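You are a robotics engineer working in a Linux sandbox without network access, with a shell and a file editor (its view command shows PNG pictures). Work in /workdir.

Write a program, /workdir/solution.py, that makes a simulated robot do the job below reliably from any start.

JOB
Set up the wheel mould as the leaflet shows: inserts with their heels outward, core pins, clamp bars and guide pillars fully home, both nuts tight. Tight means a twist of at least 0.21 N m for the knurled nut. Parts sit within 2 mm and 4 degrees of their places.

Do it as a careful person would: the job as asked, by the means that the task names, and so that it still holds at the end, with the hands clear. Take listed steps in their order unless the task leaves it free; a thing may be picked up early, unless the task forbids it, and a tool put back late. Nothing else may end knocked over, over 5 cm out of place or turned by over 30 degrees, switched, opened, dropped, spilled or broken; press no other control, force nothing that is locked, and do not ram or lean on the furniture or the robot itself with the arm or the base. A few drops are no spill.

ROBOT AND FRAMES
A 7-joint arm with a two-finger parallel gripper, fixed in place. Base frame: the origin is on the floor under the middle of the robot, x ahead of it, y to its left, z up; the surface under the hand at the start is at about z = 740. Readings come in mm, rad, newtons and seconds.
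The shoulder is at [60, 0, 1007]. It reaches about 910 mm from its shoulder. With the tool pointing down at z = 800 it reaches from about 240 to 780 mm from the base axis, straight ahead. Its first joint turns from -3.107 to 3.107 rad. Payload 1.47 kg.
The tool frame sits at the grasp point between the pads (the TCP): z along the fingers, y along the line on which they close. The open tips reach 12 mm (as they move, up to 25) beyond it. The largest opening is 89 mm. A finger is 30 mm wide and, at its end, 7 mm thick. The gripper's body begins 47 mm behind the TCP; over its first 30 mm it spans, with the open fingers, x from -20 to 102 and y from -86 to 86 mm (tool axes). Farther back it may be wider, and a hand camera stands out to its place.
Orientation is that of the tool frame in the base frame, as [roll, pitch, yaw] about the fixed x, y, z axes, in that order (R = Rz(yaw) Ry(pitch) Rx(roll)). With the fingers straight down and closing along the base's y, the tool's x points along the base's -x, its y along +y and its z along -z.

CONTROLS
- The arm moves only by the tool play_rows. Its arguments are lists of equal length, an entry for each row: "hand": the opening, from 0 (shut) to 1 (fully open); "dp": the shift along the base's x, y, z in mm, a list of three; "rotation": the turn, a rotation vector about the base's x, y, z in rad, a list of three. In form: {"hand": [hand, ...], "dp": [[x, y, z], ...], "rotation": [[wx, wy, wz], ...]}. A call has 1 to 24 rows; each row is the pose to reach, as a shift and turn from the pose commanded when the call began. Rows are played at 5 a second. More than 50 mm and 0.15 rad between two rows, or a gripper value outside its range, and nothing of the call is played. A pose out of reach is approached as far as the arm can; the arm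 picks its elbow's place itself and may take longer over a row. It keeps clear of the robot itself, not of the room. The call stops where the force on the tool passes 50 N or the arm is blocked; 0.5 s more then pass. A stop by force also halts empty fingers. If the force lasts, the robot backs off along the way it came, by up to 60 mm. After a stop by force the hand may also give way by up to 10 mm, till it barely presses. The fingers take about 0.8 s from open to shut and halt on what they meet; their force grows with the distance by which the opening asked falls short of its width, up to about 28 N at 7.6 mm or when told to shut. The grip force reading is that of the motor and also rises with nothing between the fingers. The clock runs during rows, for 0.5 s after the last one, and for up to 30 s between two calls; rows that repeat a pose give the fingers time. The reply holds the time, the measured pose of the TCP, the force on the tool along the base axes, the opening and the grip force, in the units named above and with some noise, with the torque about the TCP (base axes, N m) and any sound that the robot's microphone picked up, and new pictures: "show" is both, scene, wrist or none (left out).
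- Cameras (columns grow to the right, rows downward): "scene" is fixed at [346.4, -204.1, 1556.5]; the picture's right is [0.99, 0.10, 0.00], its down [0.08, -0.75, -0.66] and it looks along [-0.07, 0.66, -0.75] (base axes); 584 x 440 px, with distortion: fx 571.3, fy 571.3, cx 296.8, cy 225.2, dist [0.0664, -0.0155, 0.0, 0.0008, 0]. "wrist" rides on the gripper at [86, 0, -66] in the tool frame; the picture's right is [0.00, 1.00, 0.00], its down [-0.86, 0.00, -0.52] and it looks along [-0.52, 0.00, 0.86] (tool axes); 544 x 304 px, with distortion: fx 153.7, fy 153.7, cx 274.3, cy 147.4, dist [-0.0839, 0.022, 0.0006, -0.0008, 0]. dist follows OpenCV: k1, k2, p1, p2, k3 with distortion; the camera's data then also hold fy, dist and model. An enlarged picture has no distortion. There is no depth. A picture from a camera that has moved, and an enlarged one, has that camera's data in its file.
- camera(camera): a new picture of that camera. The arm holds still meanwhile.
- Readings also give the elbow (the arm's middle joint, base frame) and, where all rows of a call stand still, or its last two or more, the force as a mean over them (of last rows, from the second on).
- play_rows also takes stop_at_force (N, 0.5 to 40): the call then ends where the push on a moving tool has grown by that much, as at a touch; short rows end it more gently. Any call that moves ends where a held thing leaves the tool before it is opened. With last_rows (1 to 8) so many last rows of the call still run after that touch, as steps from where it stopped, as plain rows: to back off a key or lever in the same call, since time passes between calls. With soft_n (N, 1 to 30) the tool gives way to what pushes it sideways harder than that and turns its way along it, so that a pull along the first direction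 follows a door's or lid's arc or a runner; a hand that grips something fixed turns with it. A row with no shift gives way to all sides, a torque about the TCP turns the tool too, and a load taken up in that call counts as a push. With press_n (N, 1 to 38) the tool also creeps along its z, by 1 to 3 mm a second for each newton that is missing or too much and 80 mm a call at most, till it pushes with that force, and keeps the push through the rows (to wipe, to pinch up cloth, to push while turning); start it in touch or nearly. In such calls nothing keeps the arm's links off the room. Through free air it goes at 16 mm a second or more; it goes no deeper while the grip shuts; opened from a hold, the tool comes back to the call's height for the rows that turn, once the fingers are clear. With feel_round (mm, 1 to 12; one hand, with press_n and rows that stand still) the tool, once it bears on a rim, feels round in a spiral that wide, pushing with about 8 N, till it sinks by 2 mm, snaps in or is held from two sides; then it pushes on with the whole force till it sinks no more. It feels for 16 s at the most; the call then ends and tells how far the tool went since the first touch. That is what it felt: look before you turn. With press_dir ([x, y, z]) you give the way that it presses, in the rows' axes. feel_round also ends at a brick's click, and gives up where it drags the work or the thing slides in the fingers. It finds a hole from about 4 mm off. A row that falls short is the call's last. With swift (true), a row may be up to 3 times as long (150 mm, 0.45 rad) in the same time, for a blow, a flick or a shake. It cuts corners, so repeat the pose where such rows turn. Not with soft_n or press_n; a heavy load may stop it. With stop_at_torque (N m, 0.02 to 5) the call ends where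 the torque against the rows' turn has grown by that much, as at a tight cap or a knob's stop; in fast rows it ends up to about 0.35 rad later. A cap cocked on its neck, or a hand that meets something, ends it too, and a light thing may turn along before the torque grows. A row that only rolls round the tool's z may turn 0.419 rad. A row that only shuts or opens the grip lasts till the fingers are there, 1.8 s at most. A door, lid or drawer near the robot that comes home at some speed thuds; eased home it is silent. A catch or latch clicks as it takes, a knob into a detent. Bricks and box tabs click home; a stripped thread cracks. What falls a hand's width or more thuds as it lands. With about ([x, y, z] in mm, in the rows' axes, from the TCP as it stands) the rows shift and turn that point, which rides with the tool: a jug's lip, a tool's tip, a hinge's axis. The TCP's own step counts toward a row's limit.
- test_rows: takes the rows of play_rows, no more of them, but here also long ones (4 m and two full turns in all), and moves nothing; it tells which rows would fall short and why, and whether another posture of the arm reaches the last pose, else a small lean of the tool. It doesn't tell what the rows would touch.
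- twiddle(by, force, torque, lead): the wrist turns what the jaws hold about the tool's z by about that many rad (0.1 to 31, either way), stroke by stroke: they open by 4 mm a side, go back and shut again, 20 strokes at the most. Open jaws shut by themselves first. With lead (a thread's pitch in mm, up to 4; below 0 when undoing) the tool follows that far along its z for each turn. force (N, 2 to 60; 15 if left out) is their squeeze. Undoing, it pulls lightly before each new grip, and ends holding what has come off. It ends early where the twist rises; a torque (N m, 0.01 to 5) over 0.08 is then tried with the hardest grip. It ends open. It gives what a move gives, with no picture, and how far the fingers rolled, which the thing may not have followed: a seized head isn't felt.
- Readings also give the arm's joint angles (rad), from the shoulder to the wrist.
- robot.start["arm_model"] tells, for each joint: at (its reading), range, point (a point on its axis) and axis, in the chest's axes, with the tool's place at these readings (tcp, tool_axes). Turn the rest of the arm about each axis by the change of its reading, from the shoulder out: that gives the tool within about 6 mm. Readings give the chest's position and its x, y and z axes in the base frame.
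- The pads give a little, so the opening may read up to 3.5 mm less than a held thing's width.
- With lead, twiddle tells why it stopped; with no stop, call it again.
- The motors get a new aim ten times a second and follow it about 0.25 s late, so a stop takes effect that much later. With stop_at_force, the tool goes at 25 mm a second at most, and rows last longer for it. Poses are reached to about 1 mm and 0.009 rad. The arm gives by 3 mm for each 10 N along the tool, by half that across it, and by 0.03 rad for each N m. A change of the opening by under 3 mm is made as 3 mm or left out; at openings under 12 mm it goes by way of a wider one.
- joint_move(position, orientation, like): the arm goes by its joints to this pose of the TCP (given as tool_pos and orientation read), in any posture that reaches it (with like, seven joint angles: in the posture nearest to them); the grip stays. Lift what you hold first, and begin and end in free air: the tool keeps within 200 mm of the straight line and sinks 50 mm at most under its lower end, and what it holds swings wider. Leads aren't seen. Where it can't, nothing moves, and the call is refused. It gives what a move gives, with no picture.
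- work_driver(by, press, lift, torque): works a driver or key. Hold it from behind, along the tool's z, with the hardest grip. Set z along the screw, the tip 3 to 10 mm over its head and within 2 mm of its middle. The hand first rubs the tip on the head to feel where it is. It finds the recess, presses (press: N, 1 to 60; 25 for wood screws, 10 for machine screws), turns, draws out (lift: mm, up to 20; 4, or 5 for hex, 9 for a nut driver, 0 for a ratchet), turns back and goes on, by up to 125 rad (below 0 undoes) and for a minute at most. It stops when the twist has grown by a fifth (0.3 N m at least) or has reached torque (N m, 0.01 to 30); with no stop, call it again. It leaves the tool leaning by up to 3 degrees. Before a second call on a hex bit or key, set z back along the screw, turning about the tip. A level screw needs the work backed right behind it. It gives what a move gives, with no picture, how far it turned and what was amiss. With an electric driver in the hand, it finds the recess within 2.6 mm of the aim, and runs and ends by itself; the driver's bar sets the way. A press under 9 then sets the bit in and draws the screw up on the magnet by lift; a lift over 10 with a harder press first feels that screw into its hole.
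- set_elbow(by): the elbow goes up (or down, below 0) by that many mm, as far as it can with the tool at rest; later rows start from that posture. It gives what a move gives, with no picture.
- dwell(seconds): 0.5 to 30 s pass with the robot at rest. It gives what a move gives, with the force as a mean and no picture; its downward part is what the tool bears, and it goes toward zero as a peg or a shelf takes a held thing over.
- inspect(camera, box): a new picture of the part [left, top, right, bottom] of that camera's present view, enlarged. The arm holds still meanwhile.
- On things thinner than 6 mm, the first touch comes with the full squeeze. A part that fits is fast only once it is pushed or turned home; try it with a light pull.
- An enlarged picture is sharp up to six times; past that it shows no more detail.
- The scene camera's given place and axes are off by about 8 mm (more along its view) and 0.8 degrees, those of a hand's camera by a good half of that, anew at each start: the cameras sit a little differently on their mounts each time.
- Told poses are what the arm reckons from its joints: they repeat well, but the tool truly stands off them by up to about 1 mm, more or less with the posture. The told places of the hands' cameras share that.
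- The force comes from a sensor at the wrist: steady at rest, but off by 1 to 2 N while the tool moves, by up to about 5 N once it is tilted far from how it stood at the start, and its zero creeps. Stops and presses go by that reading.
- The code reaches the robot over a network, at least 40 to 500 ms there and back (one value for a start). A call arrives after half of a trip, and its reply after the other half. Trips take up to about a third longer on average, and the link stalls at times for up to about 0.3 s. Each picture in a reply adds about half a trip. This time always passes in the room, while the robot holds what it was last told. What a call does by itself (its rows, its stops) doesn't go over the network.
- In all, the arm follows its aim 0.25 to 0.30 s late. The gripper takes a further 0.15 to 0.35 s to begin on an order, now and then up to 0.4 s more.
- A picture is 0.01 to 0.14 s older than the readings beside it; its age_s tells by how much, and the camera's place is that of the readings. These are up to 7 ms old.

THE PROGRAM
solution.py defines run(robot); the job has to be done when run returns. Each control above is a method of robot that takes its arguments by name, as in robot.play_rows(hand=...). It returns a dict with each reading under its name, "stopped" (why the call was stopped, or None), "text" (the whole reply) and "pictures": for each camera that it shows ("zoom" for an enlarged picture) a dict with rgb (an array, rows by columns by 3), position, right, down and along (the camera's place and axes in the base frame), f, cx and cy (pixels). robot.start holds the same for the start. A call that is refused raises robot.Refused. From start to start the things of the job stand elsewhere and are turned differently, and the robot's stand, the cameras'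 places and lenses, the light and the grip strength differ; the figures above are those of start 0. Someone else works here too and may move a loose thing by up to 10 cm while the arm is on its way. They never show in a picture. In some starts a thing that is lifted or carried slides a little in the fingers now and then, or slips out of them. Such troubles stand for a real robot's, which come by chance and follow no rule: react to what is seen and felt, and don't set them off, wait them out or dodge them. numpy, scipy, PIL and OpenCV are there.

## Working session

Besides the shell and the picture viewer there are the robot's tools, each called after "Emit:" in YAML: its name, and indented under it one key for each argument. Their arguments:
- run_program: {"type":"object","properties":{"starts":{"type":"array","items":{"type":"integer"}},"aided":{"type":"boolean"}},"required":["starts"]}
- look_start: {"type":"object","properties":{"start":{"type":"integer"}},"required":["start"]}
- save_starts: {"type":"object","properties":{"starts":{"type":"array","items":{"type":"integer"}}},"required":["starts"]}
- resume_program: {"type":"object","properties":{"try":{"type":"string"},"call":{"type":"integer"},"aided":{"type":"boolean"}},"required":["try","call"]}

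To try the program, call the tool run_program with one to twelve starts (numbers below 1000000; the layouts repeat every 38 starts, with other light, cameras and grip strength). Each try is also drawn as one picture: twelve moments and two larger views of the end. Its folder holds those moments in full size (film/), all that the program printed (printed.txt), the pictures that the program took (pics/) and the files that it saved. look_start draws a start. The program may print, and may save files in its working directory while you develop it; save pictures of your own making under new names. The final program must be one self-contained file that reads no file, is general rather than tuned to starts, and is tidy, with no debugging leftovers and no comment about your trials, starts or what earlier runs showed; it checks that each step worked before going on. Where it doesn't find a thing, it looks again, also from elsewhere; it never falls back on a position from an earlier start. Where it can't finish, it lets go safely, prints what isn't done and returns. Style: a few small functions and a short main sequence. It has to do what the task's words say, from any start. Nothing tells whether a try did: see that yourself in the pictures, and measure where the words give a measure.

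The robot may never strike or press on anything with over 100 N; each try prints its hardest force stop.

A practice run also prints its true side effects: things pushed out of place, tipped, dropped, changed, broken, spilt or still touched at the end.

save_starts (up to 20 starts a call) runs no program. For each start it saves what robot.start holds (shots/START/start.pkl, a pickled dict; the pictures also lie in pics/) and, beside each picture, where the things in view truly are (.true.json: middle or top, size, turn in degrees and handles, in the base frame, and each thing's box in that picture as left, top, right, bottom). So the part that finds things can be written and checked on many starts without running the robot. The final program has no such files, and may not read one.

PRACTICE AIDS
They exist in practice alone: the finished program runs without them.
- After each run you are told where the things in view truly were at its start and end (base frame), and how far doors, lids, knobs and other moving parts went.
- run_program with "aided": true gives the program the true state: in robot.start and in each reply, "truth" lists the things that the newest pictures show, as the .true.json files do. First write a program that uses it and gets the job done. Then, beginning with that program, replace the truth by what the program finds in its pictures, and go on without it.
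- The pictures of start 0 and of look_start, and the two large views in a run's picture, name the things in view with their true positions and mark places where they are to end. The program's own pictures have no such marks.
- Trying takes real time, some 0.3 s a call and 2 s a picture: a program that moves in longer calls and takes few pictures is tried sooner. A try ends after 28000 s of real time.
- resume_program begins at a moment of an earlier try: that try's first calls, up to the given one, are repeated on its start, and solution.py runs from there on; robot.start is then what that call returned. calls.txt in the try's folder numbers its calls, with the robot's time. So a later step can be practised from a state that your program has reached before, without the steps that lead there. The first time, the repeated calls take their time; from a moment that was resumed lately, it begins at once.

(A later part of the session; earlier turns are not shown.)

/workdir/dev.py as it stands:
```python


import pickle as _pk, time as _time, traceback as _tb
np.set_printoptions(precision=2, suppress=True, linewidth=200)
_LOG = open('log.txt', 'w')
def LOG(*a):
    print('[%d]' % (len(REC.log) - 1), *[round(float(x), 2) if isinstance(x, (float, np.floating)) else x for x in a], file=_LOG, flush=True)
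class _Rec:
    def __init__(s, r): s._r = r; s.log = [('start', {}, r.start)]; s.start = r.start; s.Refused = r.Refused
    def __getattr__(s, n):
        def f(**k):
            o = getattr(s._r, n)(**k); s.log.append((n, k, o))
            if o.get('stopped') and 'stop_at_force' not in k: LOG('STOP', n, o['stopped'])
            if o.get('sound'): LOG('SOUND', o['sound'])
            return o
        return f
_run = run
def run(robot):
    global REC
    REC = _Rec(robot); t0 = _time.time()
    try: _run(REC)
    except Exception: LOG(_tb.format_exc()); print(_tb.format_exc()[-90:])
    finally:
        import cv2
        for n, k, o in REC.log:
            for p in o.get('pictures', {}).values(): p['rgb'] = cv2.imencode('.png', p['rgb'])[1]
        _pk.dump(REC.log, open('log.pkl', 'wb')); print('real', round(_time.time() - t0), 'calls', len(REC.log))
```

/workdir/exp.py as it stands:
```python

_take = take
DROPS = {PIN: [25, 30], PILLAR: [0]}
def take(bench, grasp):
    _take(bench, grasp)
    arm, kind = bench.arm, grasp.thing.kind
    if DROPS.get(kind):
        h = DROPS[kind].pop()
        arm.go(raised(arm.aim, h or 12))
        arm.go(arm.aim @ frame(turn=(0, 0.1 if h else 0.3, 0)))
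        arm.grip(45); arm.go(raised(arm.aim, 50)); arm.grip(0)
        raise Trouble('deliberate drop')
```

```bash
cd /workdir; ls; cat b.sh; wc -l src/*.py dev.py exp.py; cat src/a_shapes.py
```

```text
D0.pkl
__pycache__
b.sh
c.py
cal.pkl
dev.py
dk.py
exp.py
exp1.py
exp2.py
lay.py
lib0.py
m1.py
m2.py
m3.py
mont.py
pics
rows.pkl
runs
s.sh
shots
solution.py
src
src_013
st.py
start0
t1.py
t2.py
t3.py
t4.py
t5.py
t6.py
t7.py
util.py
v
vis0.py
cd /workdir && cat src/*.py dev.py > solution.py && python3 -m py_compile solution.py && wc -l solution.py
  263 src/a_shapes.py
  251 src/b_vision.py
  159 src/c_arm.py
  198 src/d_bench.py
  127 src/e_plan.py
  252 src/f_job.py
   27 dev.py
   12 exp.py
 1289 total
"""Sets up the wheel mould: inserts, core pins, clamp bars, nuts, guide pillars.

Lengths are in mm and poses are 4 x 4 matrices in the base frame. A part's own
frame has its origin on its top face, on the axis of its hole, with z up.
"""
from contextlib import suppress
from dataclasses import dataclass
from itertools import combinations, cycle, product

import cv2
import numpy as np
from numpy.linalg import inv, norm
from scipy.optimize import least_squares
from scipy.spatial import Delaunay
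from scipy.spatial.transform import Rotation

PI = np.pi
TABLE = 740.0       # height of the bench top
CLEAR = 824.0       # height at which a thing passes over all parts
LOOKOUT = 900.0     # height of the TCP for a look at a part and its neighbours


# ---------------------------------------------------------------- geometry

def frame(at=(0, 0, 0), turn=(0, 0, 0)):
    pose = np.eye(4)
    pose[:3, :3] = Rotation.from_rotvec(turn).as_matrix()
    pose[:3, 3] = at
    return pose


def flat(x, y, z, yaw=0.0):
    return frame((x, y, z), (0, 0, yaw))


def raised(pose, by):
    return flat(0, 0, by) @ pose


def at_height(pose, z):
    return raised(pose, z - pose[2, 3])


def apply(pose, points):
    return np.asarray(points, float) @ pose[:3, :3].T + pose[:3, 3]


def rotvec(pose):
    return Rotation.from_matrix(pose[:3, :3]).as_rotvec()


def yaw_of(pose):
    return np.arctan2(-pose[0, 1], pose[1, 1])


def apart(a, b):
    return norm(a[:2, 3] - b[:2, 3])


def wrap(angle):
    return (angle + PI) % (2 * PI) - PI


def around(pose, x, y, z=(0,)):
    """The corners of a box about a pose."""
    return apply(pose, [(a, b, c) for a in (-x, x) for b in (-y, y) for c in z])


def line(a, b, step=2.5):
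    """Edge samples: rows of point and tangent."""
    a, b = np.array(a, float), np.array(b, float)
    count = max(2, int(norm(b - a) / step))
    share = (np.arange(count)[:, None] + 1) / (count + 1)
    return np.hstack([a + (b - a) * share, np.tile((b - a) / norm(b - a), (count, 1))])


def chain(corners, z, step=2.5):
    return np.vstack([line((*a, z), (*b, z), step) for a, b in zip(corners, corners[1:])])


def rect(x0, x1, y0, y1, z, step=2.5):
    return chain([(x0, y0), (x1, y0), (x1, y1), (x0, y1), (x0, y0)], z, step)


def ring(x, y, z, radius, count=24):
    t = np.arange(count) * 2 * PI / count
    cos, sin, nil = np.cos(t), np.sin(t), np.zeros(count)
    return np.stack([x + radius * cos, y + radius * sin, z + nil, -sin, cos, nil], 1)


def block(x0, x1, y0, y1, z0, z1, corner=0.0):
    """A solid: its pose, its half sizes and the radius of its upright corners."""
    low, high = np.array([x0, y0, z0], float), np.array([x1, y1, z1], float)
    return frame((low + high) / 2), abs(high - low) / 2, corner


def post(x, y, radius, z0, z1):
    return block(x - radius, x + radius, y - radius, y + radius, z0, z1, radius)


def moved(pose, solids):
    return [(pose @ at, half, corner) for at, half, corner in solids]


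def distance(solids, points):
    """Signed distance from each point to the nearest solid."""
    nearest = np.full(points.shape[:-1], 1e3)
    for at, half, corner in solids:
        out = abs((points - at[:3, 3]) @ at[:3, :3]) - half + (corner, corner, 0)
        x, y, z = out[..., 0], out[..., 1], out[..., 2]
        side = np.hypot(x.clip(0), y.clip(0)) + np.maximum(x, y).clip(None, 0) - corner
        nearest = np.minimum(
            nearest, np.hypot(side.clip(0), z.clip(0)) + np.maximum(side, z).clip(None, 0))
    return nearest


def skin(solids):
    """Points spread over the faces of block-shaped solids."""
    points = []
    for at, half, _ in solids:
        step = max(6, half.min() / 1.5)
        axes = [np.linspace(-h, h, int(2 * h / step) + 2) for h in half]
        grid = np.stack(np.meshgrid(*axes), -1).reshape(-1, 3)
        points.append(apply(at, grid[(abs(grid) >= half - 1e-6).any(1)]))
    return np.vstack(points)


# ---------------------------------------------------------------- the things

@dataclass(eq=False)
class Kind:
    name: str
    height: float
    edges: np.ndarray       # those at z = 0 outline the top face
    solids: list
    patch: np.ndarray = None  # points of the top face at which the colour is read
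    colour: callable = None   # test of red, green and blue, relative to the bench top
    period: float = 0.0     # turn after which the top face looks alike; 0 if round
    grain: float = 1.0      # mm per pixel of the search
    width: float = 0.0      # between the fingers
    depth: float = 0.0      # of the fingertips below the top face
    seats: tuple = ()       # poses in the bolster's frame
    entry: float = 0.0      # height over its seat at which the part first meets it
    twins: tuple = (np.eye(4),)     # turns after which its outline is the same
    mark: np.ndarray = None   # points of a dark mark that tells the twins apart
    upright: "Kind" = None    # for a fallen part, what it is when it stands

    @property
    def part(self):
        return self.upright or self


def both_ends(*seats):
    return tuple(flat(0, 0, 0, turn) @ seat for seat in seats for turn in (0, PI))


def bolster_edges():
    edges = [rect(-99.9, 99.9, -61.7, 61.7, 0, 5), rect(-7.7, 7.7, -44.9, 44.9, 12.8, 5),
             ring(0, 0, 12.8, 4.4, 12)]
    for s in (1, -1):
        edges += [ring(85.1 * s, 44.2 * s, 0, 7.95), ring(60 * s, 0, 26.7, 2.85, 10)]
        edges += [chain([(10 * s, 8.4 * t), (50.5 * s, 8.4 * t), (50.5 * s, 45.6 * t),
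                         (10 * s, 45.6 * t)], 0, 4) for t in (1, -1)]
    return np.vstack(edges)


def insert_edges():
    h = 17.75
    return np.vstack(
        [rect(-h, h, -h, h, 0), ring(0, 0, 0, 14.1, 36), ring(0, 0, -4.7, 4.05, 12),
         line((-17.5, 1.25, 0), (-14.3, 1.25, 0), 1), line((-17.5, -1.25, 0), (-14.3, -1.25, 0), 1),
         chain([(h, -h), (23.8, -h), (23.8, h), (h, h)], -12), rect(-h, 23.8, -h, h, -26, 5)])


def on_its_side(kind):
    """A fallen pin or pillar; the origin is at its middle, and x points to its foot."""
    half, radius = kind.height / 2, kind.width / 2
    return Kind(f"fallen {kind.name}", radius, rect(-half, half, -radius, radius, 0),
                moved(frame((-half, 0, 0), (0, -PI / 2, 0)), kind.solids),
                period=2 * PI, width=kind.width, depth=8, upright=kind)


def steel(r, g, b):
    return g > 0.45 and r < 1.15 * g and b > 1.03 * g


BOLSTER = Kind(
    "bolster", 27.2, bolster_edges(),
    [block(-100, 100, -61.7, 61.7, -27.2, 0), block(-7.7, 7.7, -45, 45, 0, 12.8),
     post(60, 0, 4, 0, 26.7), post(-60, 0, 4, 0, 26.7), post(60, -38, 3, 0, 9.5),
     post(-60, 38, 3, 0, 9.5)],
    rect(-90, 90, -55, 55, 0, 20), lambda r, g, b: g > 0.25 and b > g, period=PI, grain=2.5)
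HOLDER = Kind(
    "pin holder", 20, np.vstack([rect(-36, 36, -36, 36, 0, 4)] + [
        ring(x, y, 0, 4.6, 12) for x in (-18, 18) for y in (-18, 18)]),
    [block(-36, 36, -36, 36, -20, 0)],
    ring(0, 0, 0, 10), lambda r, g, b: r > 1.15 * g > 1.2 * b, period=PI / 2, grain=2)
LEAFLET = Kind("leaflet", 0, rect(-210, 210, 0, 297, 0, 10), [block(-230, 230, 0, 305, -240, 0)])
INSERT = Kind(
    "insert", 26, insert_edges(),
    [block(-17.75, 17.75, -17.75, 17.75, -26, 0), block(17, 23.8, -17.75, 17.75, -26, -12)],
    ring(0, 0, 0, 16), lambda r, g, b: r > 1.08 * g and 0.55 * g < b < 0.95 * g, period=PI / 2, grain=1.2,
    width=35.6, depth=10, seats=both_ends(flat(26.1, 27, 12.8), flat(26.1, -27, 12.8)), entry=26,
    twins=tuple(flat(0, 0, 0, k * PI / 2) for k in range(4)), mark=line((-17, 0, 0), (-15, 0, 0), 0.6))
PIN = Kind(
    "core pin", 30, ring(0, 0, 0, 6.03, 40),
    [post(0, 0, 7, -15, 0), post(0, 0, 4, -30, -15)],
    ring(0, 0, 0, 3), steel, grain=0.7,
    width=14, depth=8, seats=both_ends(flat(26.1, 27, 23.2), flat(26.1, -27, 23.2)), entry=15)
BAR = Kind(
    "clamp bar", 12, np.vstack([rect(-15.5, 9.8, -49.8, 49.8, 0, 4), ring(0, 0, 0, 4.7),
                                ring(0, -38, 0, 3.45, 20)]),
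    [block(-15.5, 9.8, -49.8, 49.8, -12, 0)],
    rect(-11, -7, -40, 40, 0, 10), lambda r, g, b: g < 0.7 and b > 1.03 * g, period=2 * PI,
    grain=1.6, width=25.4, depth=6, seats=both_ends(flat(60, 0, 12.8)), entry=26,
    twins=(np.eye(4), flat(-5.7, 0, 0, PI)))
NUT = Kind(
    "knurled nut", 14, np.vstack([ring(0, 0, 0, 13.3, 41), ring(0, 0, 0, 4.15, 30)]),
    [post(0, 0, 13.8, -14, 0)],
    ring(0, 0, 0, 9), lambda r, g, b: b < 0.64 * g and r < 1.5 * g, grain=1,
    width=27.3, depth=9, seats=both_ends(flat(60, 0, 26.8)), entry=14)
PILLAR = Kind(
    "guide pillar", 70, ring(0, 0, 0, 6.8, 40),
    [post(0, 0, 8, -70, 0)],
    ring(0, 0, 0, 3.5), steel, grain=0.7,
    width=16, depth=22, seats=both_ends(flat(85.1, 44.2, 46.9)), entry=23)
STEPS = (INSERT, PIN, BAR, NUT, PILLAR)
FALLEN = (on_its_side(PIN), on_its_side(PILLAR))


@dataclass(eq=False)
class Thing:
    kind: Kind
    pose: np.ndarray
    score: float = 1.0      # share of its edges that the pictures bear out

    def solids(self):
        return moved(self.pose, self.kind.solids)

    def bounds(self, margin=8):
        return around(self.pose, *abs(self.kind.edges[:, :2]).max(0) + margin, z=(0, -self.kind.height))


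SHOULDER = np.array([60.0, 0.0, 1007.0])
UPPER_ARM, FOREARM = 297.7, 351.2
FULL_OPENING = 88.8


def tip_length(opening):
    """How far the fingertips reach beyond the TCP; the fingers swing on 55 mm links."""
    return np.sqrt(55 ** 2 - (opening / 2 - 8.9) ** 2) - 30.6


def hand_solids(opening):
    tip, gap = tip_length(opening), opening / 2
    solids = [block(-22, 22, -50, 50, -77, -47), block(-40, 40, -60, 60, -150, -77),
              block(70, 104, -20, 20, -85, -47), block(-80, -40, -25, 25, -150, -90)]
    for s in (1, -1):
        solids += [block(-15, 15, s * gap, s * (gap + 7), tip - 8, tip),
                   block(-15, 15, s * gap, s * (gap + 12.5), tip - 43, tip - 8),
                   block(-23, 23, s * gap, s * (gap + 24), tip - 55, tip - 43),
                   block(-23, 23, s * min(gap, 20), s * max(gap + 44, 58), -77, tip - 55)]
    return solids
```

```bash
cd /workdir; cat src/b_vision.py
```

```text
# ---------------------------------------------------------------- seeing

CLOSE = (5, 3, 1.5, 0.7, 0.4)   # reaches of a fit in a close picture


class View:
    """A picture and its camera. `mount` corrects the camera's told pose, `blind` hides."""

    def __init__(self, picture, mount=np.eye(4), blind=()):
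        self.told = np.eye(4)
        self.told[:3] = np.transpose([picture[k] for k in ("right", "down", "along", "position")])
        self.pose, self.blind = self.told @ mount, list(blind)
        self.f, self.centre = picture["f"], np.array([picture["cx"], picture["cy"]])
        self.dist = picture.get("dist", (0, 0))
        self.rgb = picture["rgb"]
        self.image = cv2.GaussianBlur(self.rgb.astype(np.float32), (0, 0), 0.7)
        self.size = np.array(self.rgb.shape[1::-1])

    @property
    def middle(self):
        """The point of the bench top at which the camera looks."""
        return self.pose[:3, 3] + self.pose[:3, 2] * (TABLE - self.pose[2, 3]) / self.pose[2, 2]

    def project(self, points):
        local = (points - self.pose[:3, 3]) @ self.pose[:3, :3]
        ray = local[..., :2] / local[..., 2:].clip(1)
        r2 = (ray ** 2).sum(-1, keepdims=True).clip(None, 4)
        return ray * (1 + self.dist[0] * r2 + self.dist[1] * r2 ** 2) * self.f + self.centre

    def rays(self, pixels):
        lens = np.array([[self.f, 0, self.centre[0]], [0, self.f, self.centre[1]], [0, 0, 1]])
        local = cv2.undistortPoints(np.reshape(pixels, (-1, 1, 2)), lens, np.r_[self.dist[:2], 0.0, 0])
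        rays = np.insert(local[:, 0], 2, 1, axis=1) @ self.pose[:3, :3].T
        return rays / norm(rays, axis=1, keepdims=True)

    def inside(self, pixels):
        return ((pixels > 3) & (pixels < self.size - 4)).all(-1)

    def sample(self, pixels):
        return cv2.remap(self.image, pixels.clip(-9, 9999).astype(np.float32), None,
                         cv2.INTER_LINEAR, borderMode=cv2.BORDER_REPLICATE)

    def sees(self, points, solids=()):
        rays = self.pose[:3, 3] - points
        length = norm(rays, axis=1, keepdims=True)
        rays, shown = rays / length, self.inside(self.project(points))
        near = points[:, None] + rays[:, None] * np.geomspace(2, 70, 18)[:, None]
        far = points[:, None] + rays[:, None] * (length - np.arange(45, 150, 4)).clip(2)[..., None]
        return shown & (distance(solids, near).min(1) > -0.3) & (distance(self.blind, far).min(1) > 0)

    def edges_near(self, pixels, normals, reach):
        """Offset along each normal to the nearest clear edge, NaN where there is none."""
        steps = np.arange(-reach - 1.5, reach + 1.6, 0.5)
        across = pixels[:, None] + normals[:, None] * steps[:, None]
        along = (normals[:, ::-1] * (1.5, -1.5))[:, None]
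        profile = sum(self.sample(across + k * along) for k in (-1, 0, 1)) / 3
        slope = norm(profile[:, 2:] - profile[:, :-2], axis=2)
        before, here, after, steps = slope[:, :-2], slope[:, 1:-1], slope[:, 2:], steps[2:-2]
        peak = (here >= before) & (here > after) & (here > 3.5)
        merit = peak * np.sqrt(here.clip(None, 30)) * np.exp(-(steps / reach) ** 2)
        best = np.arange(len(pixels)), merit.argmax(1)
        bend = (before - 2 * here + after)[best].clip(None, -1e-6)
        return np.where(peak[best], steps[best[1]] + 0.25 * (before - after)[best] / bend, np.nan)

    def match(self, edges, pose, reach):
        """Pairs model edges with picture edges at most `reach` mm away."""
        points = apply(pose, edges[:, :3])
        pixels = self.project(points)
        tangents = self.project(points + 0.1 * edges[:, 3:] @ pose[:3, :3].T) - pixels
        normals = tangents[:, ::-1] * (1, -1) / norm(tangents, axis=1, keepdims=True).clip(1e-9)
        scale = self.f / norm(pose[:3, 3] - self.pose[:3, 3])
        return pixels, normals, self.edges_near(pixels, normals, max(2.0, reach * scale))

    def colour(self, pose, points):
        return np.median(self.sample(self.project(apply(pose, points[None, :, :3])))[0], axis=0)


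def shifted(pose, by):
    return pose @ frame(by[:3], by[3:6])


def fit(kind, pose, views, spread, others=(), reaches=(3, 1.5, 0.7), mount=None):
    """Lays a kind's edges on those of the views, starting from `pose`.

    `spread` tells how far the pose may be off, as shifts and turns in its own axes. With
    `mount`, the spread of the camera's seat on the hand, the views' cameras are fitted too.
    """
    spread = np.concatenate([spread, () if mount is None else mount])
    cameras, x = [view.pose for view in views], np.zeros(len(spread))

    def place(x):
        if mount is not None:
            for view, camera in zip(views, cameras):
                view.pose = shifted(camera, (x * spread)[6:])
        return shifted(pose, x * spread)

    def misses(x):
        at = place(x)
        return np.concatenate([((view.project(apply(at, points)) - pixels) * normals).sum(1)
                               for view, points, pixels, normals in pairs])

    solids = moved(pose, kind.solids) + list(others)
    shown = [(view, kind.edges[view.sees(apply(pose, kind.edges[:, :3]), solids)]) for view in views]
    total = sum(len(edges) for _, edges in shown)
    if total < 0.3 * len(kind.edges):
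        return Thing(kind, pose, 0.0)
    for reach in reaches:
        pairs = []
        for view, edges in shown:
            if len(edges):
                pixels, normals, off = view.match(edges, place(x), reach)
                ok = ~np.isnan(off)
                pairs.append((view, edges[ok, :3], (pixels + normals * off[:, None])[ok], normals[ok]))
        slopes = np.stack([(misses(x + 1e-3 * e) - misses(x)) / 1e-3 for e in np.eye(len(x))], 1)
        miss = misses(x)
        if len(miss) < 8:
            return Thing(kind, pose, 0.0)
        for _ in range(8):
            noise = max(0.35, 1.5 * np.median(abs(miss)))
            weighted = slopes.T / (noise ** 2 + miss ** 2) / 4
            step = -np.linalg.solve(weighted @ slopes + np.eye(len(x)), weighted @ miss + x)
            x, miss = x + step, miss + slopes @ step
    tolerance = np.concatenate([
        np.full(len(points), max(0.8, 0.3 * view.f / norm(pose[:3, 3] - view.pose[:3, 3])))
        for view, points, _, _ in pairs])
    return Thing(kind, place(x), (abs(miss) < tolerance).sum() / total)


def level_grid(centre, span, z, grain):
    steps = np.arange(-span, span, grain)
    x, y = np.meshgrid(centre[0] + steps, centre[1] + steps)
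    return np.stack([x, y, np.full_like(x, z)], -1)


def edge_field(view, grid):
    """The view's edge directions, as doubled angles, at the points of a grid."""
    pixels = view.project(grid)
    image = cv2.GaussianBlur(view.sample(pixels), (0, 0), 0.7)
    slope = cv2.Sobel(image, cv2.CV_32F, 1, 0) + 1j * cv2.Sobel(image, cv2.CV_32F, 0, 1)
    field = (slope ** 2).sum(-1) * view.inside(pixels)
    return (field / (abs(field) + 30 ** 2)).astype(np.complex64)


def likely_places(kind, view, z, centre, span, count):
    """Poses near `centre` at which the outline of the kind's top face shows best."""
    grain, top = kind.grain, kind.edges[kind.edges[:, 2] == 0]
    grid = level_grid(centre, span, z, grain)
    field = edge_field(view, grid)
    half = int(norm(top[:, :2], axis=1).max() / grain) + 2
    yaws = np.linspace(0, kind.period, max(1, int(kind.period * half / 2.5)), endpoint=False)
    best, best_yaw = np.zeros(field.shape, np.float32), np.zeros(field.shape)
    for yaw in yaws:
        spots = (top[:, 0] + 1j * top[:, 1]) * np.exp(1j * yaw) / grain
        kernel = np.zeros((2 * half + 1,) * 2, complex)
        np.add.at(kernel, (np.rint(spots.imag).astype(int) + half, np.rint(spots.real).astype(int) + half),
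                  -((top[:, 3] + 1j * top[:, 4]) * np.exp(1j * yaw)) ** 2 / len(top))
        score = sum(cv2.filter2D(part(field), -1, part(kernel), borderType=cv2.BORDER_CONSTANT)
                    for part in (np.real, np.imag))
        best_yaw[score > best] = yaw
        best = np.maximum(best, score)
    peaks = np.argwhere((best == cv2.dilate(best, np.ones((9, 9)))) & (best > 0.25))
    peaks = sorted(map(tuple, peaks), key=lambda peak: -best[peak])[:count]
    return [Thing(kind, flat(*grid[peak], best_yaw[peak]), best[peak]) for peak in peaks]


def fallen_in(view, tint, centre, span, others):
    """Pins and pillars on their sides. They mirror the bench, but for a steely band on top."""
    _, green, blue = np.moveaxis(view.image / tint, 2, 0)
    steely = (blue > 1.02 * green + 0.02).astype(np.uint8)
    for at, (x, y, z), _ in others + view.blind:
        corners = view.project(around(at, x + 1, y + 1, (-z, z))).clip(-9999, 9999)
        cv2.fillConvexPoly(steely, cv2.convexHull(corners.astype(np.int32)), 0)
    grid = level_grid(centre, span, TABLE + 11, 0.7)
    bands = cv2.remap(steely, view.project(grid).clip(-9, 9999).astype(np.float32), None, cv2.INTER_NEAREST)
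    count, labels = cv2.connectedComponents(cv2.morphologyEx(bands, cv2.MORPH_OPEN, np.ones((3, 3))))
    for label in range(1, count):
        band = grid[labels == label, :2]
        axes = np.linalg.eigh(np.cov(band.T))[1]
        across, along = ((band - band.mean(0)) @ axes).T
        middle = (along.min() + along.max()) / 2
        foot = axes[:, 1] * np.copysign(1, middle)
        for kind in FALLEN:
            misfit = abs(np.ptp(along) - kind.upright.height)
            if misfit < 6 and 1.2 < across.std() < kind.width / 4:
                x, y = band.mean(0) + middle * axes[:, 1]
                yield Thing(kind, flat(x, y, TABLE + kind.height, np.arctan2(foot[1], foot[0])), 1 - misfit / 15)


def refit(thing, view, others=(), slack=3.0):
    """The thing, standing upright as before, laid on its edges in the view."""
    spread = (slack, slack, 0, 0, 0, 0.05 if thing.kind.period else 0)
    return fit(thing.kind, thing.pose, [view], spread, others, (slack, slack / 2, 0.7))


def darkness(thing, view):
    """How much darker the thing is where it should bear its mark than to either side."""
    if thing.kind.mark is None:
        return 1.0
    mark, *sides = (view.colour(thing.pose @ flat(0, y, 0), thing.kind.mark)[0] for y in (0, -4, 4))
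    return max(0, 1 - mark / max(min(sides), 1))


def best_twin(thing, view, others=()):
    return max((refit(Thing(thing.kind, thing.pose @ twin), view, others) for twin in thing.kind.twins),
               key=lambda twin: twin.score + darkness(twin, view))


def confirmed(thing, view):
    return thing.score > 0.55 and darkness(thing, view) > 0.12


def feature_points(views):
    """Points in space that show in two of the views."""
    sift, seen, points = cv2.SIFT_create(contrastThreshold=0.015), [], [np.zeros((0, 3))]
    for view in views:
        marks, looks = sift.detectAndCompute(cv2.cvtColor(view.rgb, cv2.COLOR_RGB2GRAY), None)
        if len(marks) > 2:
            seen.append((view.pose[:3, 3], view.rays([mark.pt for mark in marks]), looks))
    for (a, rays_a, looks_a), (b, rays_b, looks_b) in combinations(seen, 2):
        pairs = [one for one, two in cv2.BFMatcher().knnMatch(looks_a, looks_b, 2)
                 if one.distance < 0.8 * two.distance]
        u, w = rays_a[[pair.queryIdx for pair in pairs]], rays_b[[pair.trainIdx for pair in pairs]]
        across = np.cross(u, w)
        sine2 = (across ** 2).sum(1).clip(1e-9)
        s, t = ((np.cross(b - a, ray) * across).sum(1) / sine2 for ray in (w, u))
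        near, far = a + u * s[:, None], b + w * t[:, None]
        points.append(near[(norm(near - far, axis=1) < 0.008 * s) & (t > 120) & (sine2 > 0.01)])
    return np.vstack(points)


def find_leaflet(views):
    """The leaflet stands in the steep, sloping plane on which most feature points lie."""
    points = feature_points(views)
    points = points[(points[:, 2] > TABLE + 30) & (points[:, 2] < TABLE + 300)]
    if len(points) < 25:
        return None
    trios = points[np.random.default_rng(0).integers(len(points), size=(3, 2000))]
    normals = np.cross(trios[1] - trios[0], trios[2] - trios[0])
    normals /= norm(normals, axis=1, keepdims=True).clip(1e-9)
    on = abs(normals @ points.T - (normals * trios[0]).sum(1, keepdims=True)) < 4
    face = points[on[(on.sum(1) * (abs(abs(normals[:, 2]) - 0.45) < 0.2)).argmax()]]
    normal = np.linalg.svd(face - face.mean(0), full_matrices=False)[2][2]
    normal *= np.sign(normal[2])
    pose = flat(*face.mean(0), np.arctan2(normal[0], -normal[1])) @ frame(turn=(np.arccos(normal[2]), 0, 0))
    pose = pose @ flat(0, (TABLE - pose[2, 3]) / pose[2, 1], 0)
    left, right = np.percentile(apply(inv(pose), face)[:, 0], (5, 95))
    shifts = np.linspace(right - 210, left + 210, 40)
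    return max((fit(LEAFLET, pose @ flat(shift, 0, 0), views, (2, 2, 2, 0.01, 0.01, 0), reaches=(4, 2))
                for shift in shifts), key=lambda found: found.score)
```

```bash
cd /workdir; cat src/c_arm.py; cat src/d_bench.py
```

```text
# ---------------------------------------------------------------- moving

class Trouble(Exception):
    """A step did not work."""


def tool_at(x, y, z, heading, lean=0.0):
    """The tool pointing down with the camera toward `heading`; a lean raises the camera."""
    return flat(x, y, z, heading) @ frame(turn=(PI, 0, 0)) @ frame(turn=(0, lean, 0))


def lean_of(pose):
    return np.arccos(np.clip(-pose[2, 2], -1, 1))


def bearing(pose):
    return np.arctan2(pose[1, 3] - SHOULDER[1], pose[0, 3] - SHOULDER[0])


def roll_of(pose):
    """The last joint's turn: 0 with the camera away from the robot, which it cannot face."""
    return wrap(yaw_of(pose) - PI - bearing(pose))


def reachable(pose):
    """Whether the arm gets there with its elbow up, its wrist bent and no joint at its end."""
    offset = pose[:3, 3] - SHOULDER
    along = offset @ pose[:3, 2]
    wrist = complex(along - 247, np.sqrt(offset @ offset - along ** 2) - 76)
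    span = abs(wrist)
    if not (185 if lean_of(pose) < 0.1 else 230) < span < 632:
        return False
    forearm = np.arccos((FOREARM ** 2 + span ** 2 - UPPER_ARM ** 2) / (2 * FOREARM * span)) + 0.22
    return np.angle(wrist) - forearm > 0.2 and abs(roll_of(pose)) < 2.85


def drawn_in(pose, by):
    """The pose, moved toward the robot, but no nearer than the arm can work."""
    outward = np.array([np.cos(bearing(pose)), np.sin(bearing(pose)), 0])
    return frame(-outward * min(by, (pose[:3, 3] - SHOULDER) @ outward - 270)) @ pose


def within_reach(pose):
    longest = 76 + np.sqrt(615 ** 2 - (pose[2, 3] + 247 - SHOULDER[2]) ** 2)
    return drawn_in(pose, max(0, norm(pose[:2, 3] - SHOULDER[:2]) - longest))


class Arm:
    def __init__(self, robot):
        self.robot, self.state = robot, robot.start
        self.aim, self.opening = self.pose, robot.start["opening"]
        self.lens = robot.start["pictures"]["wrist"]
        self.camera = inv(self.pose) @ View(self.lens).told
        self.mount = np.eye(4)

    @property
    def pose(self):
        turn = Rotation.from_euler("xyz", self.state["orientation"]).as_rotvec()
        return frame(self.state["tool_pos"], turn)

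    def rows(self, poses):
        return dict(hand=[float(np.clip(self.opening / FULL_OPENING, 0, 1))] * len(poses),
                    dp=[(pose[:3, 3] - self.aim[:3, 3]).tolist() for pose in poses],
                    rotation=[rotvec(pose @ inv(self.aim)).tolist() for pose in poses])

    def play(self, poses, **options):
        """Plays poses as rows; tells why the call stopped, if it did."""
        self.state = self.robot.play_rows(**self.rows(poses), **options)
        self.aim, load = poses[-1], self.state["contact_force"][2]
        if self.state["stopped"] or "press_n" in options:
            self.aim = raised(self.pose, -0.35 * max(0, load - 2))
        elif load < 4:
            error = inv(self.aim) @ self.pose
            share = 0.4 if norm(error[:3, 3]) < 1.2 else 1.0
            self.aim = self.aim @ frame(share * error[:3, 3], share * rotvec(error))
        return self.state["stopped"]

    def path(self, start, goal, step):
        """Poses on the straight way to the goal, turning as the last joint allows."""
        roll = roll_of(start)
        if start is self.aim:
            roll = wrap(roll + self.state["joint angles"][6]) - self.state["joint angles"][6]
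        turn = roll_of(goal) - roll + wrap(bearing(goal) - bearing(start))
        rest = rotvec(inv(start) @ flat(0, 0, 0, -turn) @ goal)
        shift = goal[:3, 3] - start[:3, 3]
        count = int(1.3 * max(norm(shift) / step, (abs(turn) + norm(rest)) / 0.145)) + 1
        shares = np.arange(1, count + 1) / count
        shares -= 0.29 * np.sin(2 * PI * shares) / (2 * PI)
        poses = [flat(0, 0, 0, turn * s) @ start @ frame(turn=rest * s) for s in shares]
        for pose, s in zip(poses, shares):
            pose[:3, 3] = start[:3, 3] + shift * s
        return poses

    def move(self, *goals, step=45, **options):
        for goal in goals:
            poses = self.path(self.aim, goal, step) + [goal] * 2 * (goal is goals[-1])
            for first in range(0, len(poses), 24):
                if stopped := self.play(poses[first:first + 24], **options):
                    return stopped
        return None

    def go(self, *goals):
        for way in (goals, goals[-1:]):
            if stopped := self.move(*way):
                raise Trouble(f"the arm was {stopped.split(';')[0]}")
            if norm(self.pose[:3, 3] - goals[-1][:3, 3]) < 3 and norm(rotvec(inv(self.pose) @ goals[-1])) < 0.05:
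                return
        raise Trouble("the arm fell short of its aim")

    def raise_elbow(self):
        """Keeps the elbow up and the wrist unflipped, and so the joints away from their ends."""
        if 0.6 < abs(self.state["joint angles"][2]) < 1.4:
            self.state = self.robot.set_elbow(by=200)
            LOG('elbow', self.state["joint angles"][2])
        _, _, swivel, _, twist, bend, _ = self.state["joint angles"]
        if abs(swivel) > 1.1 or abs(twist) > 2 or bend < 0:
            here = self.aim
            clear = at_height(drawn_in(here, norm(here[:2, 3] - SHOULDER[:2]) - 400), TABLE + 250)
            if not reachable(clear):
                clear = tool_at(*clear[:3, 3], yaw_of(clear) + PI)
            self.move(at_height(here, clear[2, 3]), clear)
            with suppress(self.robot.Refused):
                self.state = self.robot.joint_move(
                    position=clear[:3, 3].tolist(),
                    orientation=Rotation.from_matrix(clear[:3, :3]).as_euler("xyz").tolist(),
                    like=[bearing(clear), -0.3, 0, 2.1, 0, 1.2, -roll_of(clear)])
            LOG('joint_move', swivel, twist, bend, np.array(self.state['joint angles']))
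            self.aim = self.pose
            self.go(at_height(here, clear[2, 3]), here)

    def close_in(self, goal):
        """Goes down the last 6 mm to the goal in steps that each mend the error left."""
        for height in (4.5, 3, 1.5, 0):
            self.aim = self.pose
            self.go(raised(goal, height))
        self.aim = self.pose

    def grip(self, opening):
        self.opening = opening
        self.play([self.aim] * 2)

    def touch(self, depth, force=4):
        """Goes down by at most `depth`; tells whether something was met."""
        return bool(self.move(raised(self.aim, -depth), step=2.5, stop_at_force=force))

    def look(self, points=None):
        """A wrist picture, enlarged so that it just takes in the points."""
        blind = moved(self.pose, hand_solids(self.state["opening"])[4:])
        if points is None:
            return View(self.robot.camera(camera="wrist")["pictures"]["wrist"], self.mount, blind)
        whole = View(self.lens)
        whole.pose = self.pose @ self.camera @ self.mount
        pixels = whole.project(np.asarray(points))
        half = np.maximum(np.ptp(pixels, axis=0) / whole.size, 1 / 6).max().clip(0, 1) * whole.size / 2
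        middle = ((pixels.min(0) + pixels.max(0)) / 2).clip(half, whole.size - half)
        box = np.concatenate([middle - half, middle + half]).round().astype(int).tolist()
        return View(self.robot.inspect(camera="wrist", box=box)["pictures"]["zoom"], self.mount, blind)


# ---------------------------------------------------------------- knowing the bench

def facing_away(pose):
    """The bolster's pose with its y away from the robot; its two ends are alike."""
    return pose if pose[:2, 1] @ pose[:2, 3] > 0 else pose @ flat(0, 0, 0, PI)


def bolster_in(view, near, span):
    """The bolster as one view shows it, whatever the camera's error."""
    found = [fit(BOLSTER, facing_away(guess.pose), [view], (8, 8, 8, 0.02, 0.02, 0.05), reaches=(6, 4, 2, 1))
             for guess in likely_places(BOLSTER, view, TABLE + BOLSTER.height, near[:2, 3], span, 3)]
    return max(found, key=lambda thing: thing.score, default=Thing(BOLSTER, near, 0))


def find_bolster(arm):
    """Looks where the first pictures suggest it, then all round."""
    z = TABLE + BOLSTER.height
    hints = [hint for picture in arm.robot.start["pictures"].values()
             for hint in likely_places(BOLSTER, View(picture), z, SHOULDER, 900, 2)]
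    stations = [facing_away(hint.pose) for hint in sorted(hints, key=lambda hint: -hint.score)]
    stations += [flat(0, 0, z, bearing(arm.pose) + turn) @ flat(500, 0, 0, -PI / 2)
                 for turn in (0, -0.5, -1, -1.5, 0.5)]
    for station in stations:
        arm.go(within_reach(station @ tool_at(30, -40, 260, PI)))
        found = bolster_in(arm.look(around(station, 200, 150)), station, 300)
        if found.score > 0.55:
            return flat(*found.pose[:2, 3], z, yaw_of(found.pose))
    raise Trouble("the bolster is not to be seen")


def agree(views, home):
    """The bolster's pose and the camera's seat on the hand that suit all views."""
    spread = np.array([20, 20, 0, 0, 0, 0.1, 5, 5, 5, 0.012, 0.012, 0.012])
    seen = [inv(view.pose) @ bolster_in(view, home, 130).pose for view in views]

    def misses(x):
        corners = around(shifted(home, x * spread), 100, 60)
        return np.concatenate([x] + [(around(shifted(view.told, (x * spread)[6:]) @ pose, 100, 60) - corners).ravel()
                                     for view, pose in zip(views, seen)])

    x = least_squares(misses, np.zeros(12), loss="soft_l1").x * spread
    for view in views:
        view.pose = shifted(view.told, x[6:])
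    return fit(BOLSTER, shifted(home, x), views, (8, 8, 0, 0, 0, 0.05), reaches=(3, 2, 1, 0.7), mount=spread[6:])


def calibrate(arm):
    """Finds the bolster, and the seat of the hand's camera from several views of it."""
    for _ in range(3):
        views, home = [], find_bolster(arm)
        for x, y, z, heading in [(30, -40, 180, PI), (-70, 0, 120, 0.75 * PI), (0, -60, 150, PI / 2),
                                 (-20, 30, 110, 0), (0, -60, 130, -PI / 4)]:
            arm.go(within_reach(home @ tool_at(x, y, z, heading)))
            views.append(arm.look(around(home, 115, 75)))
        bolster = agree(views, home)
        if bolster.score > 0.72:
            arm.mount = inv(views[0].told) @ views[0].pose
            return bolster, views
    raise Trouble("the views of the bolster do not agree")


class Bench:
    """What is known of the things on the bench."""

    def __init__(self, arm):
        self.arm, self.held = arm, None
        self.loose, self.filled, self.leaflet, self.felt = [], [], [], []
        self.stands = cycle([(0, -60, 230, 215), (-40, -110, 200, 270), (40, 0, 210, 270)])
        self.bolster, views = calibrate(arm)
        self.survey(views)
        self.area = Delaunay([*self.bolster.bounds()[:, :2], *(thing.pose[:2, 3] for thing in self.loose)])

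    def seat(self, kind, index):
        return Thing(kind, self.bolster.pose @ kind.seats[index])

    def vacant(self, kind):
        return [index for index in range(len(kind.seats)) if (kind, index) not in self.filled]

    def waiting(self, kind):
        return [thing for thing in self.loose if thing.kind.part is kind]

    def solids(self, but=None):
        things = [self.bolster] + [self.seat(*place) for place in self.filled] + self.loose
        return self.leaflet + self.felt + [
            solid for thing in things if thing is not but for solid in thing.solids()]

    def travel(self, goal, hang=25):
        """Goes up, across and to the goal, off the leaflet; the load hangs so far below the TCP."""
        arm = self.arm
        if arm.aim[2, 3] < CLEAR + hang - 1:
            arm.go(at_height(arm.aim, CLEAR + hang))
        arm.raise_elbow()
        over, hand = at_height(goal, max(CLEAR + hang, goal[2, 3])), skin(hand_solids(arm.opening))
        ways = [[over]] + [[drawn_in(arm.aim, by), drawn_in(over, by), over] for by in (70, 150, 250)]

        def gap(way):
            poses = [pose for a, b in zip([arm.aim] + way, way) for pose in arm.path(a, b, 45)]
            return min(20, distance(self.leaflet, np.vstack([apply(pose, hand) for pose in poses])).min())

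        arm.go(*max(ways, key=lambda way: gap(way) // 4))
        arm.raise_elbow()
        if over[2, 3] > goal[2, 3] + 0.1:
            arm.go(goal)

    def check_bolster(self, held=()):
        """Fits the bolster anew from where the hand is."""
        view = self.arm.look(around(self.bolster.pose, 105, 67))
        found = refit(self.bolster, view, self.solids(but=self.bolster) + list(held))
        LOG('bolster', found.score, (inv(self.bolster.pose) @ found.pose)[:2, 3])
        if found.score < 0.45:
            raise Trouble("the bolster is not where it was")
        self.bolster = found

    def check_around(self, target):
        """Makes sure that what stood round the target has not been moved."""
        view = self.arm.look(around(target.pose, 120, 120))
        for thing in self.loose:
            if thing is not target and not thing.kind.upright and view.sees(apply(thing.pose, thing.kind.patch[:, :3]), self.solids()).all():
                score = refit(thing, view, self.solids(but=thing)).score
                LOG('around', thing.kind.name, score, apart(thing.pose, target.pose))

    def proud(self, kind, index):
        """How far above this seat a close look shows a part to stand; None if it shows none."""
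        seat = self.seat(kind, index)
        view = self.arm.look(seat.bounds(12))
        for guess in (0, 6, 12, 18):
            found = fit(kind, raised(seat.pose, guess), [view], (1.5, 1.5, 4, 0, 0, 0.02), reaches=CLOSE)
            LOG('SEATED', kind.name, index, found.score, (inv(seat.pose) @ found.pose)[:3, 3], darkness(found, view))
            if confirmed(found, view) and apart(found.pose, seat.pose) < 2.5:
                return found.pose[2, 3] - seat.pose[2, 3]
        return None

    def survey(self, earlier=()):
        """Looks over the bench, each time from other places, and lists the loose things."""
        views, tiles, (ahead, side, height, width) = list(earlier), [], next(self.stands)
        home = self.bolster.pose @ flat(ahead, 0, 0)
        for x, heading in [(-290, 0), (-110, 0), (50, 0), (210, 0), (230, PI), (60, PI), (-110, PI), (-270, PI)]:
            self.travel(within_reach(home @ tool_at(x, side, height, heading)))
            tiles.append(self.arm.look(around(home @ flat(x, 0, -15), 135, width)))
            if not self.leaflet:
                views.append(self.arm.look())
        if not self.leaflet and (leaflet := find_leaflet(views + tiles)):
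            self.leaflet = leaflet.solids()
        self.tint = np.median(np.vstack([tile.rgb.reshape(-1, 3) for tile in tiles]), axis=0)
        if earlier:
            self.loose = self.pick_out(self.standing(tiles))
        else:
            self.follow_bolster(tiles)
            self.loose = self.pick_out(self.fallen(tiles) + self.standing(tiles))
        LOG('survey', len(self.loose), [t.kind.name[-3:] + '%.2f' % t.score for t in self.loose[-4:]])

    def follow_bolster(self, views):
        """Notices if the bolster has been moved."""
        found = max((bolster_in(view, self.bolster.pose, 220) for view in views), key=lambda seen: seen.score)
        LOG('follow', found.score, (inv(self.bolster.pose) @ found.pose)[:3, 3])
        if found.score > 0.45 and apart(found.pose, self.bolster.pose) > 4:
            self.bolster = Thing(BOLSTER, flat(*found.pose[:2, 3], TABLE + BOLSTER.height, yaw_of(found.pose)))

    def fallen(self, views):
        """The pins and pillars on their sides on which several views agree."""
        seen = [thing for view in views
                for thing in fallen_in(view, self.tint, view.middle, 300, self.bolster.solids())]
        votes = [sum(other.score for other in seen if other.kind is thing.kind and apart(other.pose, thing.pose) < 5
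                     and abs(other.pose[:2, 0] @ thing.pose[:2, 0]) > 0.95) for thing in seen]
        return [Thing(thing.kind, thing.pose, vote + thing.score) for thing, vote in zip(seen, votes) if vote > 1.4]

    def standing(self, views):
        """Upright things, each rated by the two views that bear it out best."""
        guesses, rated, taken = [], [], self.leaflet + self.bolster.solids()
        for view, kind in product(views, [HOLDER] + [kind for kind in STEPS if self.vacant(kind)]):
            guesses += [best_twin(guess, view)
                        for guess in likely_places(kind, view, TABLE + kind.height, view.middle, 300, 40)
                        if guess.score > 0.35 and not overlaps(guess, taken)
                        and kind.colour(*view.colour(guess.pose, kind.patch) / self.tint)]
        for guess in sorted(guesses, key=lambda guess: -guess.score):
            if guess.score > 0.5 and not overlaps(guess, taken) and not any(
                    other.kind is guess.kind and apart(other.pose, guess.pose) < 5 for other in rated):
                scores = sorted(refit(guess, view, taken).score for view in views)
                rated.append(Thing(guess.kind, guess.pose, np.mean(scores[-2:])))
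        return rated

    def pick_out(self, candidates):
        """The likeliest candidates that leave each other room, no more of a kind than are still loose."""
        chosen, taken = [], self.leaflet + self.bolster.solids()
        wanted = {kind: len(self.vacant(kind)) for kind in STEPS} | {HOLDER: 1}
        for thing in sorted(candidates, key=lambda thing: -thing.score):
            if thing.score > 0.6 and wanted[thing.kind.part] and not overlaps(thing, taken):
                wanted[thing.kind.part] -= 1
                taken += thing.solids()
                chosen.append(thing)
        return chosen


def overlaps(thing, solids):
    foot = apply(at_height(thing.pose, TABLE + 6), thing.kind.edges[:, :3] * (1, 1, 0))
    return distance(solids, foot).min() < (-4 if thing.kind.upright else -1)
```

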